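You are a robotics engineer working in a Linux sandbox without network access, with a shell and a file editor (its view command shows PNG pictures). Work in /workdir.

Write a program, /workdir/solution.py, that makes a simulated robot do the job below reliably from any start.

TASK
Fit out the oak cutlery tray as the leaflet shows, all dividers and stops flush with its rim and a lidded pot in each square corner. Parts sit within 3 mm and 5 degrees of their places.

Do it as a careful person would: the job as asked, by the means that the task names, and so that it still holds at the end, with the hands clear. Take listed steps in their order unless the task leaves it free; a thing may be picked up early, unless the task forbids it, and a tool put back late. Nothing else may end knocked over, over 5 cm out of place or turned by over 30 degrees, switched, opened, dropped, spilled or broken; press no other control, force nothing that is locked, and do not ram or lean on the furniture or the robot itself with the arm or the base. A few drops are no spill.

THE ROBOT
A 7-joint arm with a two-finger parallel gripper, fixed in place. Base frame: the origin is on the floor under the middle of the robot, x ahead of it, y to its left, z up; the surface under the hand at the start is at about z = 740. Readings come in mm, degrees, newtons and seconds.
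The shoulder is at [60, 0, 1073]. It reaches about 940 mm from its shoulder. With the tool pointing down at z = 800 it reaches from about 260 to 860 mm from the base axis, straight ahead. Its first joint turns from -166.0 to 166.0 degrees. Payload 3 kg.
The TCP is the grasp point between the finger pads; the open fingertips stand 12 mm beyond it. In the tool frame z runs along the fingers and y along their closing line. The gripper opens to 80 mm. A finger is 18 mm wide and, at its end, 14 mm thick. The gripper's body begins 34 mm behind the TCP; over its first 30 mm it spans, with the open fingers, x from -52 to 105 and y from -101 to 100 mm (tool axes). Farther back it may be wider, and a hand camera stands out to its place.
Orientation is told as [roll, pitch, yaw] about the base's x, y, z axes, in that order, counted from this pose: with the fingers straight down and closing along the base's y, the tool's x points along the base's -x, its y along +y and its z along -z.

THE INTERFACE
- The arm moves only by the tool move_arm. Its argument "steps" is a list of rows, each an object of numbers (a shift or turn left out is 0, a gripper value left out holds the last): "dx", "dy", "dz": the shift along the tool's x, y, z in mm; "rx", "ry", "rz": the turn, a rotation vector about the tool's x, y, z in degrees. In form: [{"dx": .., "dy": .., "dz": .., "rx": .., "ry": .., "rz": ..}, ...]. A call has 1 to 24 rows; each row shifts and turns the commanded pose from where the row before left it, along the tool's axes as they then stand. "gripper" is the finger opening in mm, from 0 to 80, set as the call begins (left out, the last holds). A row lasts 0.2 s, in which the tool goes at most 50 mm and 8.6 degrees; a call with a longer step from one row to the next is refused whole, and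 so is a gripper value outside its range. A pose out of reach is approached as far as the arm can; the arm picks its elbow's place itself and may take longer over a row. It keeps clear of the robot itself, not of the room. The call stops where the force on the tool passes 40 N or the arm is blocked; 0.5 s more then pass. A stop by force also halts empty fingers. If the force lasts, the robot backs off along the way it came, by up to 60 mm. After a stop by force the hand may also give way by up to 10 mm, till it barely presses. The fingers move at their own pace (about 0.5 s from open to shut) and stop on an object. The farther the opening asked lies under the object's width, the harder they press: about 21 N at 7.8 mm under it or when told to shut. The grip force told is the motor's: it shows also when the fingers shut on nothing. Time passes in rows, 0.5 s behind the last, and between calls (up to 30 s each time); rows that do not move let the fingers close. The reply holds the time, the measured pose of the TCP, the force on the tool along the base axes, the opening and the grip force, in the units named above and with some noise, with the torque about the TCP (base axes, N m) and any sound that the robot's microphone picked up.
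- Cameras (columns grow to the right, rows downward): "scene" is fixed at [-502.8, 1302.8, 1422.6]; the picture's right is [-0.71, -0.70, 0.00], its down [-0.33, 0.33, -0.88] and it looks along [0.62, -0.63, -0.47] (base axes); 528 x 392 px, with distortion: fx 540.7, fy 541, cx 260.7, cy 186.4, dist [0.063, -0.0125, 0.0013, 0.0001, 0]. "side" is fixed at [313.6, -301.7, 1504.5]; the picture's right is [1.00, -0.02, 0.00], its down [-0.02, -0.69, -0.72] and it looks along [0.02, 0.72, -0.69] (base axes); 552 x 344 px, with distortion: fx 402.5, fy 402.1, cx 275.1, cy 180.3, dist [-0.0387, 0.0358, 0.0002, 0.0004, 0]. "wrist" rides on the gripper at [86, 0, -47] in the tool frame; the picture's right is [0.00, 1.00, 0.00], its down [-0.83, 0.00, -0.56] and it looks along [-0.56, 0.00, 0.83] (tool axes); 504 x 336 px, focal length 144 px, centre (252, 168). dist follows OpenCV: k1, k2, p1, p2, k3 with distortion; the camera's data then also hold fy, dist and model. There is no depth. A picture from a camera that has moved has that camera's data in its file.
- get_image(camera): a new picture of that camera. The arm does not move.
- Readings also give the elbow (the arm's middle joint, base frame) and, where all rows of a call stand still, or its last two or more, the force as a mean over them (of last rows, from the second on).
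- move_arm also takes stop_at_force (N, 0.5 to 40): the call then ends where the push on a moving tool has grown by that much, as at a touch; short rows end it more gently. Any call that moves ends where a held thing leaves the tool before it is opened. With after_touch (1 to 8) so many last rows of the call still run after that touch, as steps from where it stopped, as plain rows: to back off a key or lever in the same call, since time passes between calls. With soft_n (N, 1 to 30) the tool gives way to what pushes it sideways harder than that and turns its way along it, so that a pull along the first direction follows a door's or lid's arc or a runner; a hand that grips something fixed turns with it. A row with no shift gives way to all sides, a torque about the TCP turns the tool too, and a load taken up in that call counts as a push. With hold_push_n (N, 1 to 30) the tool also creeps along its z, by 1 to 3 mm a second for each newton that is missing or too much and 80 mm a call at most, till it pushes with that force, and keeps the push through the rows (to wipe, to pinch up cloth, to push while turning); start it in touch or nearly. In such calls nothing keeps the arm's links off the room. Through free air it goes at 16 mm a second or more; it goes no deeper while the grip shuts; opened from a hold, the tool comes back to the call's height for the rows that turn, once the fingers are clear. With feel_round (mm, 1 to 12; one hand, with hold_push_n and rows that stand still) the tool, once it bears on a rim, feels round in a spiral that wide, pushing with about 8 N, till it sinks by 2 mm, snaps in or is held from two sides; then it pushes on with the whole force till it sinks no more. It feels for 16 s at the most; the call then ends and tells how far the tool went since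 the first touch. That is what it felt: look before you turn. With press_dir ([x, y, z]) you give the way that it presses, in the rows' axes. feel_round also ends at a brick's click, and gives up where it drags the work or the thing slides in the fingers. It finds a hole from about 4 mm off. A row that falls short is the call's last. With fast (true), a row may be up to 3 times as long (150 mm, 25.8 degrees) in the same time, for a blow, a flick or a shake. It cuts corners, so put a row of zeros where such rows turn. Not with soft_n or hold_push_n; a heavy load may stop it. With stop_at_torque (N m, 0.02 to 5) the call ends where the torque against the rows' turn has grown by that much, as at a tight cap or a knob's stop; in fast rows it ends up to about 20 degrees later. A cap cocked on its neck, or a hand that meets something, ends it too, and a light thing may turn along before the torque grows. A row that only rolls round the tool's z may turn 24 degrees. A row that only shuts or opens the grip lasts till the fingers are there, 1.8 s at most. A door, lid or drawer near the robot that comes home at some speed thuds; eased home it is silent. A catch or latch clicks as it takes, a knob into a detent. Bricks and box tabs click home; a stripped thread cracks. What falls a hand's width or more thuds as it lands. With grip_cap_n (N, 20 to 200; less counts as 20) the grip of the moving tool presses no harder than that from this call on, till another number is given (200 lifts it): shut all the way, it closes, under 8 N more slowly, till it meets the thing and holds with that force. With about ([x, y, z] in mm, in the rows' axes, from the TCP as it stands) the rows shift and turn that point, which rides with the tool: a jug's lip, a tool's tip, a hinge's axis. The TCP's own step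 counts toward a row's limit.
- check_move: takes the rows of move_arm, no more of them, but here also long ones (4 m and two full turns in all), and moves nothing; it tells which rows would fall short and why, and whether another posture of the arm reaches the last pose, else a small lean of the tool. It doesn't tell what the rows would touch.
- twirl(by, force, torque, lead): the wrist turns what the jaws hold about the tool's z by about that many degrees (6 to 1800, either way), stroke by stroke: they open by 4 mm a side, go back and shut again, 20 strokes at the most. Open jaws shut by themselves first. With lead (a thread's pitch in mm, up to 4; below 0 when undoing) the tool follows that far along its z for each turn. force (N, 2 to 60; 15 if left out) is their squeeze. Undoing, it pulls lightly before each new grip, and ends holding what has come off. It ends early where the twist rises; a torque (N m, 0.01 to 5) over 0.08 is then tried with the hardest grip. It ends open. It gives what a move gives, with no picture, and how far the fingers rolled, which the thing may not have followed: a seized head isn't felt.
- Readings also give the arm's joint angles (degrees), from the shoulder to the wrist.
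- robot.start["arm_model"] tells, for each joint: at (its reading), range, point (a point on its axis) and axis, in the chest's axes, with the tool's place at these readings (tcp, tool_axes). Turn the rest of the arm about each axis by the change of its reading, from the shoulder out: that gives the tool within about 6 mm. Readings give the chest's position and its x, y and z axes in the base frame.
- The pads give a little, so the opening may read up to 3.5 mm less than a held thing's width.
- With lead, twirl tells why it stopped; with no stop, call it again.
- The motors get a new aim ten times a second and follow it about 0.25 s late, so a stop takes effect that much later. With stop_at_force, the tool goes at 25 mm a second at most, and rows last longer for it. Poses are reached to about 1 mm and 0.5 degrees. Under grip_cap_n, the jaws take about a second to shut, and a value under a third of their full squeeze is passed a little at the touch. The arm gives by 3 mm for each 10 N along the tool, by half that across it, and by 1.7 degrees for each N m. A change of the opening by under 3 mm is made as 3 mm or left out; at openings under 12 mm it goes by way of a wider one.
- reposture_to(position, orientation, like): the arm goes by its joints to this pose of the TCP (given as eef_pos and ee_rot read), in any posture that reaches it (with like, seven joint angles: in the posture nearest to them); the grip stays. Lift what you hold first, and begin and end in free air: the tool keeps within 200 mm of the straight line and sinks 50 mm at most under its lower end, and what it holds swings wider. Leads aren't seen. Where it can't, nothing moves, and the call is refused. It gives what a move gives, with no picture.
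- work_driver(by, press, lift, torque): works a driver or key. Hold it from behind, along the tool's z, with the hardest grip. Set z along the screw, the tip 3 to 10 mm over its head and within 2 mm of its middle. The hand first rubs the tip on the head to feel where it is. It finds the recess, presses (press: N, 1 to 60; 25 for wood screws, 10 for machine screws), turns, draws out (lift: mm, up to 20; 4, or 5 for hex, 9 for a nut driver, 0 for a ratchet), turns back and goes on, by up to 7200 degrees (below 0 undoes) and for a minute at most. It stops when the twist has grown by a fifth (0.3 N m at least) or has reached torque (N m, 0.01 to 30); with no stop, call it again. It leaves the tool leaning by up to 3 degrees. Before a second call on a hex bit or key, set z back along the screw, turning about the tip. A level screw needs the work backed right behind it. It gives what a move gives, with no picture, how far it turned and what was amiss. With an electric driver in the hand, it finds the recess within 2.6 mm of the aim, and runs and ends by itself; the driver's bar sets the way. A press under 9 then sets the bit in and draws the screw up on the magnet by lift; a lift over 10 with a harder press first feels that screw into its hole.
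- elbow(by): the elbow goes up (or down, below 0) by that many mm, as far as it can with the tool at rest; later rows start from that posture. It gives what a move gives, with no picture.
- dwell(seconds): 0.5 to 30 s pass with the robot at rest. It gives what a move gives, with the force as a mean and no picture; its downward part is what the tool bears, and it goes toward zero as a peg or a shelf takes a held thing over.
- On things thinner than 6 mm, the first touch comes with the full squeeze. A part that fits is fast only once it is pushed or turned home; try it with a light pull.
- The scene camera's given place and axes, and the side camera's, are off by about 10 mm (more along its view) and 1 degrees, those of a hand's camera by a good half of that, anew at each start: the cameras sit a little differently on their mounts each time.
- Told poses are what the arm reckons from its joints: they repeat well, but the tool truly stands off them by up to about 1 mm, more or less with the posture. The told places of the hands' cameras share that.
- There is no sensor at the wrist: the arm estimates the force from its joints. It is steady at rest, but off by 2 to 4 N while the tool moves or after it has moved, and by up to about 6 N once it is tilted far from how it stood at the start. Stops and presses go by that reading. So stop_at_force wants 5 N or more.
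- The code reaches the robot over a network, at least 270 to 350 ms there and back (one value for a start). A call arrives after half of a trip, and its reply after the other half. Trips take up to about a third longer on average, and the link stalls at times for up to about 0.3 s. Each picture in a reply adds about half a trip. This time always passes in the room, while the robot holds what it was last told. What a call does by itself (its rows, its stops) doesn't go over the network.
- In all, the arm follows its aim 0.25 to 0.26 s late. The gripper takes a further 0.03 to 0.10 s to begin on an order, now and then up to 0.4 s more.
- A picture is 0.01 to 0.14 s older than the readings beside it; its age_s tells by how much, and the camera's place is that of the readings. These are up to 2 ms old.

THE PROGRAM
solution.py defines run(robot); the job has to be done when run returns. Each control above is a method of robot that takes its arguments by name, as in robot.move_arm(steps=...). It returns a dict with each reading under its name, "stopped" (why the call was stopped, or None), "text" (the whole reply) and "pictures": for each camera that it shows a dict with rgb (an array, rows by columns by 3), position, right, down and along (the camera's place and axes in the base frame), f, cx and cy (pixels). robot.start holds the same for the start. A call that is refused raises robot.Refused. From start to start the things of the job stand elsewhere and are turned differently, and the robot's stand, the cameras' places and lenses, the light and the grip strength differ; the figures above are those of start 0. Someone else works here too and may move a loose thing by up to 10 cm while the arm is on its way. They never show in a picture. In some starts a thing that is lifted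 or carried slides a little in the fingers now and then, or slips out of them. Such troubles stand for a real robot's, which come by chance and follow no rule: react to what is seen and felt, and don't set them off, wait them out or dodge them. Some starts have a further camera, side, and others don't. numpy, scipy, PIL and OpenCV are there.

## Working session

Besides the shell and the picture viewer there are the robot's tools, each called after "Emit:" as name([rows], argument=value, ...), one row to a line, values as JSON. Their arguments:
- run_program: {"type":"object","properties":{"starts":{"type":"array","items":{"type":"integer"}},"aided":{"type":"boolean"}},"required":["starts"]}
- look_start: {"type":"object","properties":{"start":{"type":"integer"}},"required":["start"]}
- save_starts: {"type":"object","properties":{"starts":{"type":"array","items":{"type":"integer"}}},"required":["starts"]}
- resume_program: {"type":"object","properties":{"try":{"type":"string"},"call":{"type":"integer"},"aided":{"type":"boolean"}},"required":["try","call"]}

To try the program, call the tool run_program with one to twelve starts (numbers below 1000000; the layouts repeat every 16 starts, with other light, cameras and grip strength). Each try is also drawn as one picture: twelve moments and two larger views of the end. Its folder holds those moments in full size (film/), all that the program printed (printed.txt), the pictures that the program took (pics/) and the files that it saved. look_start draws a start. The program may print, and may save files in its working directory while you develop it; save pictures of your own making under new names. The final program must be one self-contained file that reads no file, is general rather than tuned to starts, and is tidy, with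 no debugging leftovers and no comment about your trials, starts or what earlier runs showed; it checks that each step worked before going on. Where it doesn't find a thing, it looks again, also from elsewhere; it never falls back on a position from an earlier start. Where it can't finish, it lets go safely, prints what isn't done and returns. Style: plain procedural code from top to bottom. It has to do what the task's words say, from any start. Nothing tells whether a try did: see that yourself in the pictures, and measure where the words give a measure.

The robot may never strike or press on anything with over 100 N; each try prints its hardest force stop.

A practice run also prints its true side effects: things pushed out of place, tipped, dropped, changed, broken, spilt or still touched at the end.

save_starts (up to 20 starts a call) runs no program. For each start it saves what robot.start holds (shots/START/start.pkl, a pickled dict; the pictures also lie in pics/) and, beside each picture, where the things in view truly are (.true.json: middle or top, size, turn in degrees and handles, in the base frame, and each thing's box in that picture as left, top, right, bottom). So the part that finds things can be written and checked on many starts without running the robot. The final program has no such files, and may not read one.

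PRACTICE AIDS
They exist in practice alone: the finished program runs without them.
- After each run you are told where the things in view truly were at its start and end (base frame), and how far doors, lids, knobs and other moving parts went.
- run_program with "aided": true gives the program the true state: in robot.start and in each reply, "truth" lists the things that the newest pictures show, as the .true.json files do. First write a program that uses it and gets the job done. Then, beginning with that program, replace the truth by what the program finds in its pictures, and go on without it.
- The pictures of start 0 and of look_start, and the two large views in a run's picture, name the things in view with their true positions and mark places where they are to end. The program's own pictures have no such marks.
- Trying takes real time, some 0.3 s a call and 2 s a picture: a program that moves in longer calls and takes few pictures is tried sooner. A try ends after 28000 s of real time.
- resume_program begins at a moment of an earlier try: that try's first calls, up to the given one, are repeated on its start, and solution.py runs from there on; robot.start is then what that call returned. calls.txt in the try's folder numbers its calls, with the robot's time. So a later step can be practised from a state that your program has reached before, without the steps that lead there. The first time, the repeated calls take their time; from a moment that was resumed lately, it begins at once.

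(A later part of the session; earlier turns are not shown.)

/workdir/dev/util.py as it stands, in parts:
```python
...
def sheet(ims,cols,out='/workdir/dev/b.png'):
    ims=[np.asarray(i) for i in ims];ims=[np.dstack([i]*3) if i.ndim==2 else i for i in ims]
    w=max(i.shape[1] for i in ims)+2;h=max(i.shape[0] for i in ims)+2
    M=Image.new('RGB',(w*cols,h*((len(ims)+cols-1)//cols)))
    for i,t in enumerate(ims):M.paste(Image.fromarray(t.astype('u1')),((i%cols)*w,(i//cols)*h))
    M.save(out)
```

View /workdir/dev/b.png

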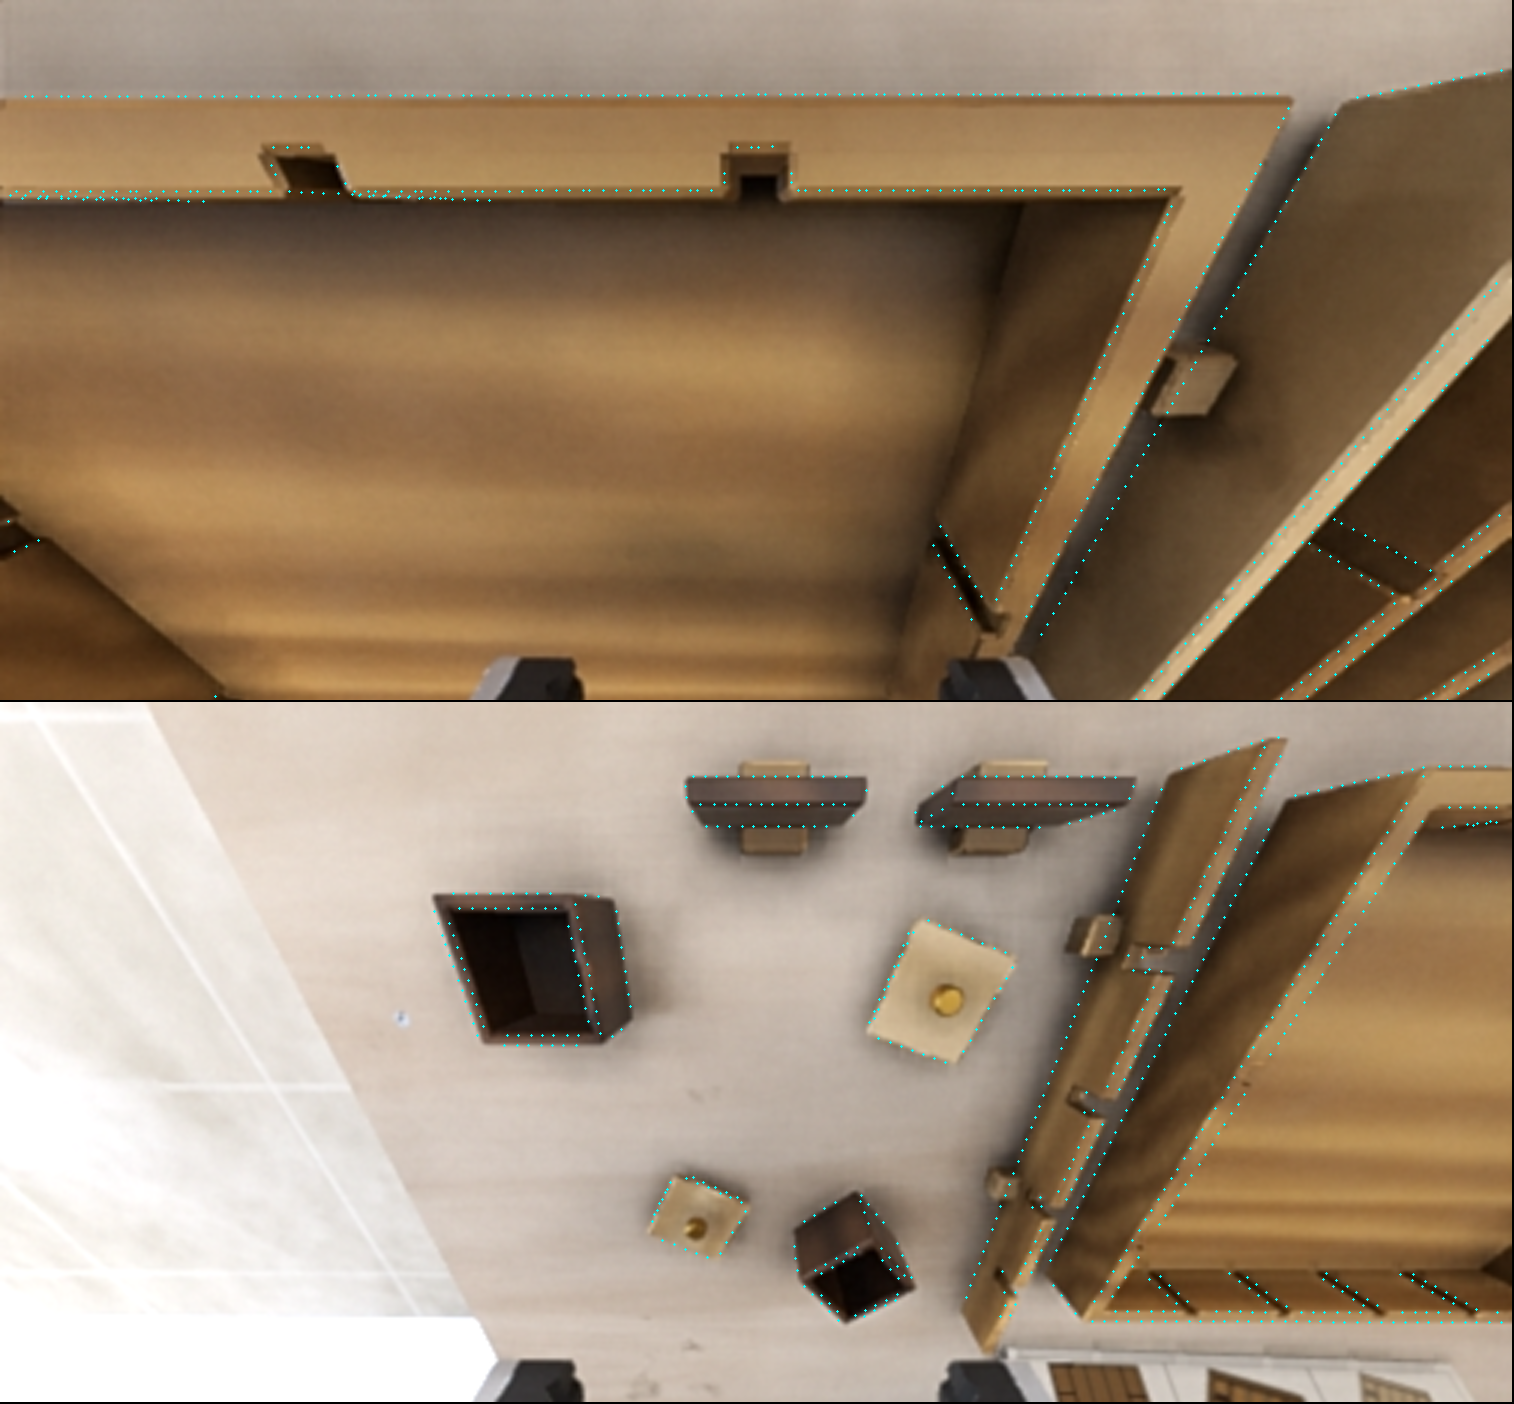

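```bash
cd /workdir; ls; ls dev runs; cat dev/a_geometry.py
```

```text
dev
pics
runs
shots
solution.py
start0
dev:
a.png
a_geometry.py
b.png
b0.png
b1.png
b2.png
b_edges.py
ba0.py
ba1.py
head.py
head2.py
m_scene0.png
m_scene1.png
m_side0.png
m_side1.png
m_wrist0.png
m_wrist1.png
p0.npy
t.py
tab.py
util.py
vis.py
zoom.py

runs:
002_start1
003_start10
004_start10
005_start10
006_start10
007_start10
008_start0
008_start1
008_start2
008_start3
008_start4
008_start5
008_start6
008_start7
"""Fits out the cutlery tray: dividers, lane stops, pots and lids, in the leaflet's order.

Every part is a model of boxes whose edges are matched to the hand camera's pictures.
Lengths are in mm, angles in degrees, poses are 4 x 4 matrices.
"""
import itertools

import cv2
import numpy as np
from numpy.linalg import inv, norm
from scipy.spatial.transform import Rotation

# ---------------------------------------------------------------- geometry

FINGERS_DOWN = np.diag([-1.0, 1.0, -1.0, 1.0])


def shift(x=0.0, y=0.0, z=0.0):
    pose = np.eye(4)
    pose[:3, 3] = x, y, z
    return pose


def turn(x=0.0, y=0.0, z=0.0):
    pose = np.eye(4)
    pose[:3, :3] = Rotation.from_rotvec([x, y, z], degrees=True).as_matrix()
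    return pose


def as_pose(step):
    return shift(*step[:3]) @ turn(*step[3:])


def as_step(pose):
    return np.r_[pose[:3, 3], Rotation.from_matrix(pose[:3, :3]).as_rotvec(degrees=True)]


def carry(pose, points):
    return np.asarray(points, float) @ pose[:3, :3].T + pose[:3, 3]


def heading(pose):
    return np.degrees(np.arctan2(pose[1, 0], pose[0, 0]))


def lean(pose):
    return np.degrees(np.arccos(min(1.0, abs(pose[2, 2]))))


def wrap(angle, period=360.0):
    return (angle + period / 2) % period - period / 2


def lattice(*axes):
    return np.stack(np.meshgrid(*axes, indexing="ij"), -1).reshape(-1, len(axes))


def span(half, step):
    count = int(half / step + 1e-6)
    return np.arange(-count, count + 1) * step


# ---------------------------------------------------------------- the kit
# A part's origin is the middle of its underside; a plank's x runs along it.
# The tray's x runs along its long side, and its square corners lie toward +y.

RIM, FLOOR, PLANK, SLOT = 50.0, 6.0, 44.0, 4.4
LANES = (-98.4, -32.8, 32.8, 98.4)
CROSS_Y, STOP_Y = 68.4, -35.0
POT, LID_PLUG, LID_PLATE, LID_TOP = 56.0, 5.0, 10.0, 26.0
RACK_LIFT = 4.0
HALF_LENGTH = {"cross": 164.5, "plain": 134.5, "left": 134.5, "right": 134.5, "stop": 32.3}


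def box(x0, x1, y0, y1, z0, z1):
    return [[min(x0, x1), min(y0, y1), z0], [max(x0, x1), max(y0, y1), z1]]


def between_slots(half, slots):
    ends = [-half] + [s + side * SLOT for s in sorted(slots) for side in (-1, 1)] + [half]
    return list(zip(ends[::2], ends[1::2]))


def tray_boxes():
    boxes = [box(-165, 165, -135, 135, 0, FLOOR)]
    for s in (-1, 1):
        boxes += [box(-171, 171, 135 * s, 141 * s, 0, RIM), box(165 * s, 171 * s, -135, 135, 0, RIM)]
        boxes += [box(a, b, 130 * s, 135 * s, FLOOR, RIM) for a, b in between_slots(165, LANES)]
        boxes += [box(160 * s, 165 * s, a, b, FLOOR, RIM) for a, b in between_slots(130, (STOP_Y, CROSS_Y))]
    return boxes


def cross_boxes():
    half = HALF_LENGTH["cross"]
    return [box(-half, half, -4, 4, 0, 22)] + [box(a, b, -4, 4, 22, PLANK) for a, b in between_slots(half, LANES)]


def long_boxes(groove_side):
    half, boxes = HALF_LENGTH["plain"], []
    for a, b in between_slots(half, (STOP_Y, CROSS_Y) if groove_side else (CROSS_Y,)):
        boxes.append(box(a, b, -4, 4, 0, PLANK))
    boxes.append(box(CROSS_Y - SLOT, CROSS_Y + SLOT, -4, 4, 22, PLANK))
    if groove_side:
        boxes.append(box(STOP_Y - SLOT, STOP_Y + SLOT, -4 * groove_side, groove_side, 0, PLANK))
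    return boxes


def pot_boxes():
    walls = [box(-28, 28, 23 * s, 28 * s, 0, POT) for s in (-1, 1)]
    walls += [box(23 * s, 28 * s, -23, 23, 0, POT) for s in (-1, 1)]
    return walls + [box(-23, 23, -23, 23, 0, 5)]


def within(boxes, points):
    points = points[:, None]
    return ((points > boxes[:, 0]) & (points < boxes[:, 1])).all(2).any(1)


def make_shape(boxes, bevel, plain_boxes=()):
    """Samples the convex edges of a union of boxes. plain_boxes only hide things."""
    boxes, axes, rows = np.array(boxes, float), np.eye(3), []
    for corners, k, i, j in itertools.product(boxes, range(3), (0, 1), (0, 1)):
        a, b = (k + 1) % 3, (k + 2) % 3
        out_a, out_b = axes[a] * (2 * i - 1), axes[b] * (2 * j - 1)
        along = np.arange(corners[0, k] + 0.5, corners[1, k])
        points = along[:, None] * axes[k] + corners[i, a] * axes[a] + corners[j, b] * axes[b]
        convex = np.ones(len(points), bool)
        for p, q in ((1, 1), (1, -1), (-1, 1)):
            convex &= ~within(boxes, points + 0.1 * (p * out_a + q * out_b))
        for run in np.split(np.arange(len(points)), np.flatnonzero(np.diff(convex)) + 1):
            if convex[run[0]]:
                to_end = np.minimum(run - run[0], run[-1] - run) + 0.5
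                rest = np.tile(np.r_[axes[k], out_a, out_b, len(rows)], (len(run), 1))
                rows.append(np.c_[points[run], to_end, rest])
    table = np.concatenate(rows)
    return {"boxes": np.array([*boxes, *plain_boxes], float), "bevel": bevel, "point": table[:, :3],
            "to_end": table[:, 3], "along": table[:, 4:7], "face_a": table[:, 7:10],
            "face_b": table[:, 10:13], "edge": table[:, 13].astype(int)}


SHAPES = {
    "tray": make_shape(tray_boxes(), 1.0),
    "cross": make_shape(cross_boxes(), 1.2),
    "plain": make_shape(long_boxes(0), 1.2),
    "left": make_shape(long_boxes(1), 1.2),
    "right": make_shape(long_boxes(-1), 1.2),
    "stop": make_shape([box(-HALF_LENGTH["stop"], HALF_LENGTH["stop"], -4, 4, 0, PLANK)], 1.2),
    "pot": make_shape(pot_boxes(), 1.0),
    "lid": make_shape([box(-28, 28, -28, 28, LID_PLUG, LID_PLATE)], 1.0,
                      [box(-6.5, 6.5, -6.5, 6.5, LID_PLATE, LID_TOP), box(-22, 22, -22, 22, 0, LID_PLUG)]),
}


def hand_boxes(opening):
    """The fingers and the gripper's body, in the tool frame."""
    boxes, w = [box(-52, 26, -101, 101, -64, -33)], opening / 2
    for s in (-1, 1):
        boxes += [box(-10, 10, s * w, s * (w + 15), -10, 13), box(-11, 11, s * (w + 4), s * (w + 21), -20, -8),
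                  box(-12, 12, s * (w + 7), s * (w + 29), -34, -18)]
    return np.array(boxes, float)


def new_thing(kind, pose, held=False):
    """A held thing's pose is in the tool frame, any other's in the base frame."""
    return {"kind": kind, "pose": pose, "held": held}
```

```bash
cd /workdir; cat dev/b_edges.py; cat dev/util.py; cat dev/head2.py; cat solution.py | tail -50
```

```text
# ---------------------------------------------------------------- matching edges to pictures

state = {"mount": np.eye(4), "things": []}


def make_view(picture, tool=None, opening=None):
    told = np.eye(4)
    u, _, v = np.linalg.svd(np.stack([picture["right"], picture["down"], picture["along"]], 1))
    told[:3, :3], told[:3, 3] = u @ v, picture["position"]
    return {"rgb": cv2.GaussianBlur(picture["rgb"].astype(np.float32), (0, 0), 0.5), "told": told,
            "tool": tool, "opening": opening, "dist": picture.get("dist"),
            "focal": np.array([picture["f"], picture.get("fy", picture["f"])]),
            "centre": np.array([picture["cx"], picture["cy"]]) - 0.5}


def camera(view):
    return view["told"] if view["tool"] is None else view["told"] @ state["mount"]


def placed(thing, view):
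    return view["tool"] @ thing["pose"] if thing["held"] else thing["pose"]


def pixels(view, points, margin=3):
    """Projects points given in the camera's frame; also tells which fall in the picture."""
    xy = points[:, :2] / np.maximum(points[:, 2:], 1.0)
    if view["dist"] is not None:
        k1, k2, p1, p2, k3 = view["dist"]
        r2 = np.minimum((xy ** 2).sum(1, keepdims=True), 1.0)
        xy = xy * (1 + r2 * (k1 + r2 * (k2 + r2 * k3)) + 2 * xy @ [[p2], [p1]]) + r2 * [p2, p1]
    uv = xy * view["focal"] + view["centre"]
    size = np.array(view["rgb"].shape[1::-1])
    return uv, (points[:, 2] > 5) & ((uv > margin) & (uv < size - 1 - margin)).all(1)


def sample(image, uv, method=cv2.INTER_LINEAR):
    flat = np.clip(uv.reshape(-1, 2), -1e4, 1e4).astype(np.float32)
    padded = np.resize(flat, (len(flat) // 1024 + 1, 1024, 2))
    values = cv2.remap(image, padded, None, method, borderMode=cv2.BORDER_REPLICATE)
    return values.reshape(-1, *image.shape[2:])[:len(flat)].reshape(*uv.shape[:-1], *image.shape[2:])


def blocked(pose, boxes, eye, points, margin):
    """Whether the boxes, grown by margin, stand between the eye and the points."""
    start = carry(inv(pose), eye)
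    ray = carry(inv(pose), points) - start
    ray = 1 / np.where(np.abs(ray) < 1e-9, 1e-9, ray)[:, None]
    a, b = (boxes[:, 0] - margin - start) * ray, (boxes[:, 1] + margin - start) * ray
    enter, leave = np.minimum(a, b).max(2), np.maximum(a, b).min(2)
    return ((enter < leave) & (enter < 1) & (leave > 0)).any(1)


def hidden(view, points, others, hand_margin=2.0):
    """Whether the hand or one of the other things hides these points of the base frame."""
    eye, result = camera(view)[:3, 3], np.zeros(len(points), bool)
    if view["tool"] is not None:
        result |= blocked(view["tool"], hand_boxes(view["opening"]), eye, points, hand_margin)
    for other in others:
        result |= blocked(placed(other, view), SHAPES[other["kind"]]["boxes"], eye, points, 0.8 * other["held"])
    return result


def outline(thing, view):
    """The thing's visible edge points: pixel, normal, and how they move with thing and camera."""
    shape, pose = SHAPES[thing["kind"]], placed(thing, view)
    to_camera = inv(camera(view)) @ pose
    eye = inv(to_camera)[:3, 3]
    point, face_a, face_b, bevel = shape["point"], shape["face_a"], shape["face_b"], shape["bevel"]
    uv, inside = pixels(view, carry(to_camera, point))
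    tangent = pixels(view, carry(to_camera, point + shape["along"]))[0] - uv
    length = np.maximum(norm(tangent, axis=1), 1e-6)
    see_a, see_b = ((eye - point) * face_a).sum(1), ((eye - point) * face_b).sum(1)
    keep = inside & ((see_a > 0) | (see_b > 0)) & (shape["to_end"] * length > 2.5)
    keep &= np.diff(np.floor(np.cumsum(length * keep) / 4), prepend=-1) > 0
    point, face_a, face_b, see_a, see_b = point[keep], face_a[keep], face_b[keep], see_a[keep], see_b[keep]
    normal = (tangent[keep] / length[keep, None]) @ [[0, 1], [-1, 0]]

    crease = (see_a > 0) & (see_b > 0)
    share = np.where(crease, 0.5, np.abs(see_a) > np.abs(see_b))[:, None]
    bevelled = point - bevel * (share * face_a + (1 - share) * face_b)
    world = carry(pose, point)
    others = [t for t in state["things"] if t is not thing]
    free = ~blocked(pose, shape["boxes"], camera(view)[:3, 3], world, -0.05)
    if thing["kind"] in HALF_LENGTH or not thing["kind"].startswith("pad"):
        free &= ~hidden(view, world, others, 0.0 if thing["held"] else 2.0)
    point, normal, crease = bevelled[free], normal[free], crease[free]

    q = carry(to_camera, point)
    slope = np.c_[normal, -(normal * q[:, :2]).sum(1) / q[:, 2]] * view["focal"][0] / q[:, 2:]
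    local = slope @ to_camera[:3, :3]
    edge = shape["edge"][keep][free]
    spread = np.hypot(0.25, np.where(crease, 0.5, 0.15) * bevel * norm(slope, axis=1))
    return {"uv": pixels(view, q)[0], "normal": normal, "edge": edge, "point": point,
            "sigma": spread * np.sqrt(np.maximum(np.bincount(edge)[edge] / 6, 1)), "spread": spread,
            "by_thing": np.c_[local, np.radians(np.cross(point, local))],
            "by_camera": -np.c_[slope, np.radians(np.cross(q, slope))]}


def contrast(view, line, reach):
    """The strength of the colour step across each edge point, at offsets half a pixel apart."""
    across = span(reach + 0.5, 0.5)[None, :, None, None] * line["normal"][:, None, None]
    along = span(2, 1)[None, None, :, None] * (line["normal"] @ [[0, 1], [-1, 0]])[:, None, None]
    colours = sample(view["rgb"], line["uv"][:, None, None] + across + along, cv2.INTER_CUBIC).mean(2)
    return norm(colours[:, 2:] - colours[:, :-2], axis=2)


def nearest_edges(view, line, reach):
    """For each edge point the offset to the likeliest edge of the picture, and that edge's strength."""
    strength, offsets = contrast(view, line, reach + 0.5), span(reach, 0.5)
    before, middle, after = strength[:, :-2], strength[:, 1:-1], strength[:, 2:]
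    peaks = np.where((middle >= before) & (middle > after), middle, 0)
    best = np.arange(len(peaks)), (peaks * np.exp(-(offsets / reach) ** 2)).argmax(1)
    bend = np.minimum(before[best] - 2 * middle[best] + after[best], -1e-6)
    return offsets[best[1]] + np.clip(0.25 * (before[best] - after[best]) / bend, -0.5, 0.5), peaks[best]


def search(thing, views, steps, lever="by_thing"):
    """Tries small steps of the thing (or the camera); gives the one whose edges stand out most."""
    score = np.zeros(len(steps))
    for view in views:
        line = outline(thing, view)
        if len(line["uv"]):
            offsets = line[lever].astype(np.float32) @ steps.T.astype(np.float32)
            reach = np.ceil(min(np.abs(offsets).max(), 60)) + 1
            strength = contrast(view, line, reach)
            strength = cv2.blur(strength / (strength + 12), (3, 1))
            index = np.clip(np.rint(2 * (offsets + reach)).astype(int), 0, strength.shape[1] - 1)
            score += np.take_along_axis(strength, index, 1).sum(0)
    return steps[score.argmax()]


def equations(thing, view, reach):
    """Weighted linear equations that pull the thing's edges onto those of the picture."""
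    line = outline(thing, view)
    if not len(line["uv"]):
        return np.zeros((0, 6)), np.zeros((0, 6)), np.zeros(0), np.zeros(0, bool)
    offset, strength = nearest_edges(view, line, reach)
    trust = strength ** 2 / (strength ** 2 + 8 ** 2) / (1 + (offset / np.hypot(line["spread"], reach / 4)) ** 2)
    weight = np.sqrt(trust) / line["sigma"]
    agrees = (strength > 4) & (np.abs(offset) < 0.5 + line["spread"])
    return line["by_thing"] * weight[:, None], line["by_camera"] * weight[:, None], offset * weight, agrees


def refine(thing, views, sigma, reaches=(3, 2.5, 2, 2, 2)):
    """Moves the thing onto its edges, by about sigma at most; gives the share of edges that agree."""
    prior, moved, agrees = np.diag(1 / np.array(sigma, float)), np.zeros(6), []
    for reach in reaches:
        by_thing, _, offset, agrees = map(np.concatenate, zip(*[equations(thing, v, reach) for v in views]))
        step = np.linalg.lstsq(np.r_[by_thing, prior], np.r_[offset, -prior @ moved], rcond=None)[0]
        thing["pose"], moved = thing["pose"] @ as_pose(step), moved + step
    return agrees.sum() / max(len(agrees), 15)

import sys,pickle,glob,json,numpy as np,cv2
from PIL import Image
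np.set_printoptions(suppress=True,linewidth=200,precision=2)
for f in sorted(glob.glob('/workdir/dev/[a-h]_*.py')): exec(compile(open(f).read(),f,'exec'))
def tool_of(r):
    T=np.eye(4);T[:3,:3]=Rotation.from_euler('xyz',r['ee_rot'],degrees=True).as_matrix();T[:3,3]=r['eef_pos'];return T@FINGERS_DOWN
def lview(l): return make_view(l['pic'],tool_of(l['r']),l['r']['gripper_width'])
def draw(view,things,k=3,gain=1.3,box=None):
    im=cv2.resize(np.clip(view['rgb']*gain,0,255).astype('u1'),None,fx=k,fy=k,interpolation=cv2.INTER_CUBIC)
    for t in things:
        for u,v in outline(t,view)['uv']:
            cv2.circle(im,(int((u+.5)*k),int((v+.5)*k)),0 if k<3 else 1,(0,255,255),-1)
    return im if box is None else im[box[1]*k:box[3]*k,box[0]*k:box[2]*k]
def sheet(ims,cols,out='/workdir/dev/b.png'):
    ims=[np.asarray(i) for i in ims];ims=[np.dstack([i]*3) if i.ndim==2 else i for i in ims]
    w=max(i.shape[1] for i in ims)+2;h=max(i.shape[0] for i in ims)+2
    M=Image.new('RGB',(w*cols,h*((len(ims)+cols-1)//cols)))
    for i,t in enumerate(ims):M.paste(Image.fromarray(t.astype('u1')),((i%cols)*w,(i//cols)*h))
    M.save(out)
import numpy as np, cv2, pickle, time, os
from scipy.spatial.transform import Rotation as Rot
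np.set_printoptions(suppress=True,linewidth=200,precision=1)
R0=np.diag([-1.,1,-1])
def rot_of(r): return Rot.from_euler('xyz',r['ee_rot'],degrees=True).as_matrix()@R0
def Rz(a): return Rot.from_euler('z',a,degrees=True).as_matrix()
def Ry(a): return Rot.from_euler('y',a,degrees=True).as_matrix()
S={};LOG=[]
def rows_to(p0,R0_,p1,R1,step=45,turn=8):
    rv=Rot.from_matrix(R0_.T@R1).as_rotvec()
    n=int(max(1,np.ceil(np.linalg.norm(p1-p0)/step),np.ceil(np.degrees(np.linalg.norm(rv))/turn)))
    rows=[];R=R0_
    for i in range(n):
        d=R.T@((p1-p0)/n); r=np.degrees(rv)/n
        rows.append(dict(dx=d[0],dy=d[1],dz=d[2],rx=r[0],ry=r[1],rz=r[2]))
        R=R@Rot.from_rotvec(rv/n).as_matrix()
    return [{k:float(v) for k,v in r.items()} for r in rows]
def init(robot):
    S['r']=robot.start;S['p']=np.array(robot.start['eef_pos']);S['R']=rot_of(robot.start)
def go(robot,p,R,step=45,say='',**kw):
    p=np.array(p,float)
    rows=rows_to(S['p'],S['R'],p,R,step)
    for i in range(0,len(rows),24):
        r=robot.move_arm(steps=rows[i:i+24],**kw)
    S['r']=r;S['p']=p;S['R']=R
    if r['stopped']: S['p']=np.array(r['eef_pos']);S['R']=rot_of(r)
    if say or r['stopped']: print(say,p,'err',(np.array(r['eef_pos'])-p),np.degrees(Rot.from_matrix(rot_of(r)@R.T).as_rotvec()),'F',r['ft_force'],r['ft_torque'],'w',r['gripper_width'],r['gripper_force'],r['stopped'],r['time'],r.get('sound',''))
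    return r
def fine(robot,p,R,arm):
    go(robot,p,R)
    for i in range(12):
        r=robot.move_arm(steps=[{}]);e=np.array(r['eef_pos'])-p;a=Rot.from_matrix(rot_of(r)@R.T).as_rotvec()[2]
        el=R.T@e
        if abs(el[1])+abs(a)*arm<.45 and abs(el[0])<.4: break
        robot.move_arm(steps=[dict(dx=2,dy=2,dz=-2,rz=1),{},dict(rz=-1),dict(dx=-2,dy=-2,dz=2)])
    print('fine',i,e,np.degrees(a))
def snap(robot,tag):
    r=robot.dwell(seconds=0.5); S['r']=r
    g=robot.get_image(camera='wrist')
    LOG.append(dict(tag=tag,r={k:v for k,v in r.items()},pic=g['pictures']['wrist'],truth=g.get('truth')))
    pickle.dump(LOG,open('log.pkl','wb'))
def rows_to(p0,R0_,p1,R1,step=45,turn=8):
    rv=Rot.from_matrix(R0_.T@R1).as_rotvec()
    n=int(max(1,np.ceil(np.linalg.norm(p1-p0)/step),np.ceil(np.degrees(np.linalg.norm(rv))/turn)))
    rows=[];R=R0_
    for i in range(n):
        d=R.T@((p1-p0)/n); r=np.degrees(rv)/n
        rows.append(dict(dx=d[0],dy=d[1],dz=d[2],rx=r[0],ry=r[1],rz=r[2]))
        R=R@Rot.from_rotvec(rv/n).as_matrix()
    return [{k:float(v) for k,v in r.items()} for r in rows]
def init(robot):
    S['r']=robot.start;S['p']=np.array(robot.start['eef_pos']);S['R']=rot_of(robot.start)
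def go(robot,p,R,step=45,say='',**kw):
    p=np.array(p,float)
    rows=rows_to(S['p'],S['R'],p,R,step)
    for i in range(0,len(rows),24):
        r=robot.move_arm(steps=rows[i:i+24],**kw)
    S['r']=r;S['p']=p;S['R']=R
    if r['stopped']: S['p']=np.array(r['eef_pos']);S['R']=rot_of(r)
    if say or r['stopped']: print(say,p,'err',(np.array(r['eef_pos'])-p),np.degrees(Rot.from_matrix(rot_of(r)@R.T).as_rotvec()),'F',r['ft_force'],r['ft_torque'],'w',r['gripper_width'],r['gripper_force'],r['stopped'],r['time'],r.get('sound',''))
    return r
def fine(robot,p,R,arm):
    go(robot,p,R)
    for i in range(12):
        r=robot.move_arm(steps=[{}]);e=np.array(r['eef_pos'])-p;a=Rot.from_matrix(rot_of(r)@R.T).as_rotvec()[2]
        el=R.T@e
        if abs(el[1])+abs(a)*arm<.45 and abs(el[0])<.4: break
        robot.move_arm(steps=[dict(dx=2,dy=2,dz=-2,rz=1),{},dict(rz=-1),dict(dx=-2,dy=-2,dz=2)])
    print('fine',i,e,np.degrees(a))
def snap(robot,tag):
    r=robot.dwell(seconds=0.5); S['r']=r
    g=robot.get_image(camera='wrist')
    LOG.append(dict(tag=tag,r={k:v for k,v in r.items()},pic=g['pictures']['wrist'],truth=g.get('truth')))
    pickle.dump(LOG,open('log.pkl','wb'))
def run(robot):
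    init(robot)
    th=robot.start['truth']
    cr=[t for t in th if 'cross' in t['name']][0]
    yaw=cr['yaw']-90; Rt=Rz(yaw)
    T=np.array([*cr['centre'][:2],740.])-Rt@np.array([225.4,16,0])
    LOG.append(dict(tag='start',r=robot.start,T=T,yaw=yaw))
    CAM=np.array([86.,0,-47])
    sh=np.array([60.,0])
    def view(x,y,z,a,g):
        R=Rz(yaw+90+a)@R0
        p=T+Rt@np.array([x,y,z])-R@CAM
        d=p[:2]-sh;r=np.linalg.norm(d);p[:2]=sh+d/r*np.clip(r,340,750)
        go(robot,p,R,gripper=g);snap(robot,(x,y,z,a,g))
    go(robot,[*S['p'][:2],max(S['p'][2],1000)],S['R'])
    for v in [(0,-130,330,0,80),(0,-140,220,0,30),(-290,-130,240,0,80),(-160,-10,220,90,80),(130,0,220,90,55),(480,90,260,90,80),(460,-70,260,0,80),(250,-110,260,0,80),(260,60,260,-60,80)]:
        view(*v)
```

View /workdir/start0/pics/000_scene.png

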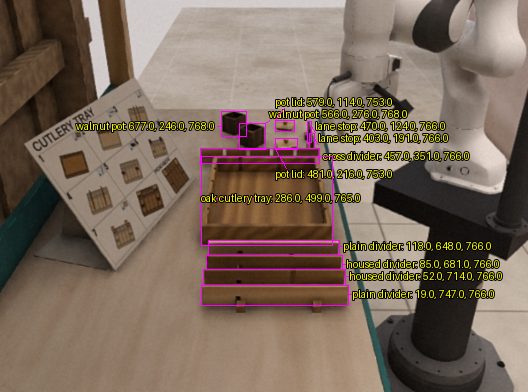

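```bash
cd /workdir/dev; cat > t.py <<'E'
from util import *
L=pickle.load(open('../runs/008_start0/log.pkl','rb'))
print(L[0].keys(), L[0]['r'].keys(), L[0]['r']['pictures'].keys(), L[0]['r']['pictures']['wrist'].keys())
sheet([l['pic']['rgb'] for l in L[1:]],3)
for l in L[1:]: print(l['tag'],l['r']['eef_pos'],l['r']['ee_rot'],l['r']['gripper_width'])
print(L[5]['truth'])
E
python3 t.py
```

```text
dict_keys(['tag', 'r', 'T', 'yaw']) dict_keys(['stopped', 'text', 'time', 'eef_pos', 'ee_rot', 'ft_force', 'ft_torque', 'gripper_width', 'gripper_force', 'joint angles', 'elbow', 'chest position', 'chest axes', 'truth', 'pictures', 'arm_model']) dict_keys(['scene', 'wrist', 'side']) dict_keys(['position', 'right', 'down', 'along', 'f', 'cx', 'cy', 'age_s', 'rgb'])
(0, -130, 330, 0, 80) [254.8, 468.6, 1022.8] [0.0, 0.1, 44.7] 79.9
(0, -140, 220, 0, 30) [248.0, 461.8, 912.9] [0.0, 0.1, 45.1] 30.2
(-290, -130, 240, 0, 80) [51.0, 673.2, 934.2] [0.0, 0.1, 45.0] 79.9
(-160, -10, 220, 90, 80) [105.9, 665.8, 913.1] [-0.1, 0.0, 135.1] 79.9
(130, 0, 220, 90, 55) [317.3, 468.1, 913.1] [-0.1, 0.0, 135.1] 54.9
(480, 90, 260, 90, 80) [627.9, 284.5, 952.3] [-0.1, 0.0, 135.1] 79.9
(460, -70, 260, 0, 80) [622.7, 185.4, 951.6] [0.1, -0.2, 44.9] 79.9
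(250, -110, 260, 0, 80) [446.1, 305.2, 952.0] [0.1, -0.2, 44.9] 79.9
(260, 60, 260, -60, 80) [595.3, 335.8, 952.5] [-0.2, -0.2, -14.9] 79.9
[{'name': 'cross divider', 'centre': [457.0, 351.0, 766.0], 'size': [329.0, 8.0, 44.0], 'yaw': 45.0, 'tilt': 0, 'foot_top_z': [744.0, 788.0]}, {'name': 'housed divider', 'centre': [52.0, 714.0, 766.0], 'size': [8.0, 269.0, 44.0], 'yaw': -45.0, 'tilt': 0, 'foot_top_z': [744.0, 788.0]}, {'name': 'plain divider', 'centre': [118.0, 648.0, 766.0], 'size': [8.0, 269.0, 44.0], 'yaw': -45.0, 'tilt': 0, 'foot_top_z': [744.0, 788.0]}, {'name': 'plain divider', 'centre': [19.0, 747.0, 766.0], 'size': [8.0, 269.0, 44.0], 'yaw': -45.0, 'tilt': 0, 'foot_top_z': [744.0, 788.0]}, {'name': 'housed divider', 'centre': [85.0, 681.0, 766.0], 'size': [8.0, 269.0, 44.0], 'yaw': -45.0, 'tilt': 0, 'foot_top_z': [744.0, 788.0]}, {'name': 'lane stop', 'centre': [403.0, 191.0, 766.0], 'size': [65.0, 8.0, 44.0], 'yaw': -45.0, 'tilt': 0, 'foot_top_z': [744.0, 788.0]}, {'name': 'walnut pot', 'centre': [566.0, 276.0, 768.0], 'size': [56.0, 56.0, 56.0], 'yaw': 7.0, 'tilt': 0, 'foot_top_z': [740.0, 796.0]}, {'name': 'pot lid', 'centre': [481.0, 216.0, 753.0], 'size': [56.0, 56.0, 26.0], 'yaw': -37.0, 'tilt': 0, 'foot_top_z': [740.0, 766.0]}, {'name': 'lane stop', 'centre': [470.0, 124.0, 766.0], 'size': [65.0, 8.0, 44.0], 'yaw': -45.0, 'tilt': 0, 'foot_top_z': [744.0, 788.0]}, {'name': 'walnut pot', 'centre': [677.0, 246.0, 768.0], 'size': [56.0, 56.0, 56.0], 'yaw': 94.0, 'tilt': 0, 'foot_top_z': [740.0, 796.0]}, {'name': 'pot lid', 'centre': [579.0, 114.0, 753.0], 'size': [56.0, 56.0, 26.0], 'yaw': 126.0, 'tilt': 0, 'foot_top_z': [740.0, 766.0]}, {'name': 'oak cutlery tray', 'centre': [286.0, 499.0, 765.0], 'size': [342.0, 282.0, 50.0], 'yaw': -45.0, 'tilt': 0, 'foot_top_z':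 [740.0, 790.0]}, {'name': 'leaflet', 'centre': [500.0, 763.0, 873.0], 'size': [420.0, 193.0, 265.0], 'yaw': -62.0, 'tilt': 0, 'foot_top_z': [740.0, 1005.0]}]
```

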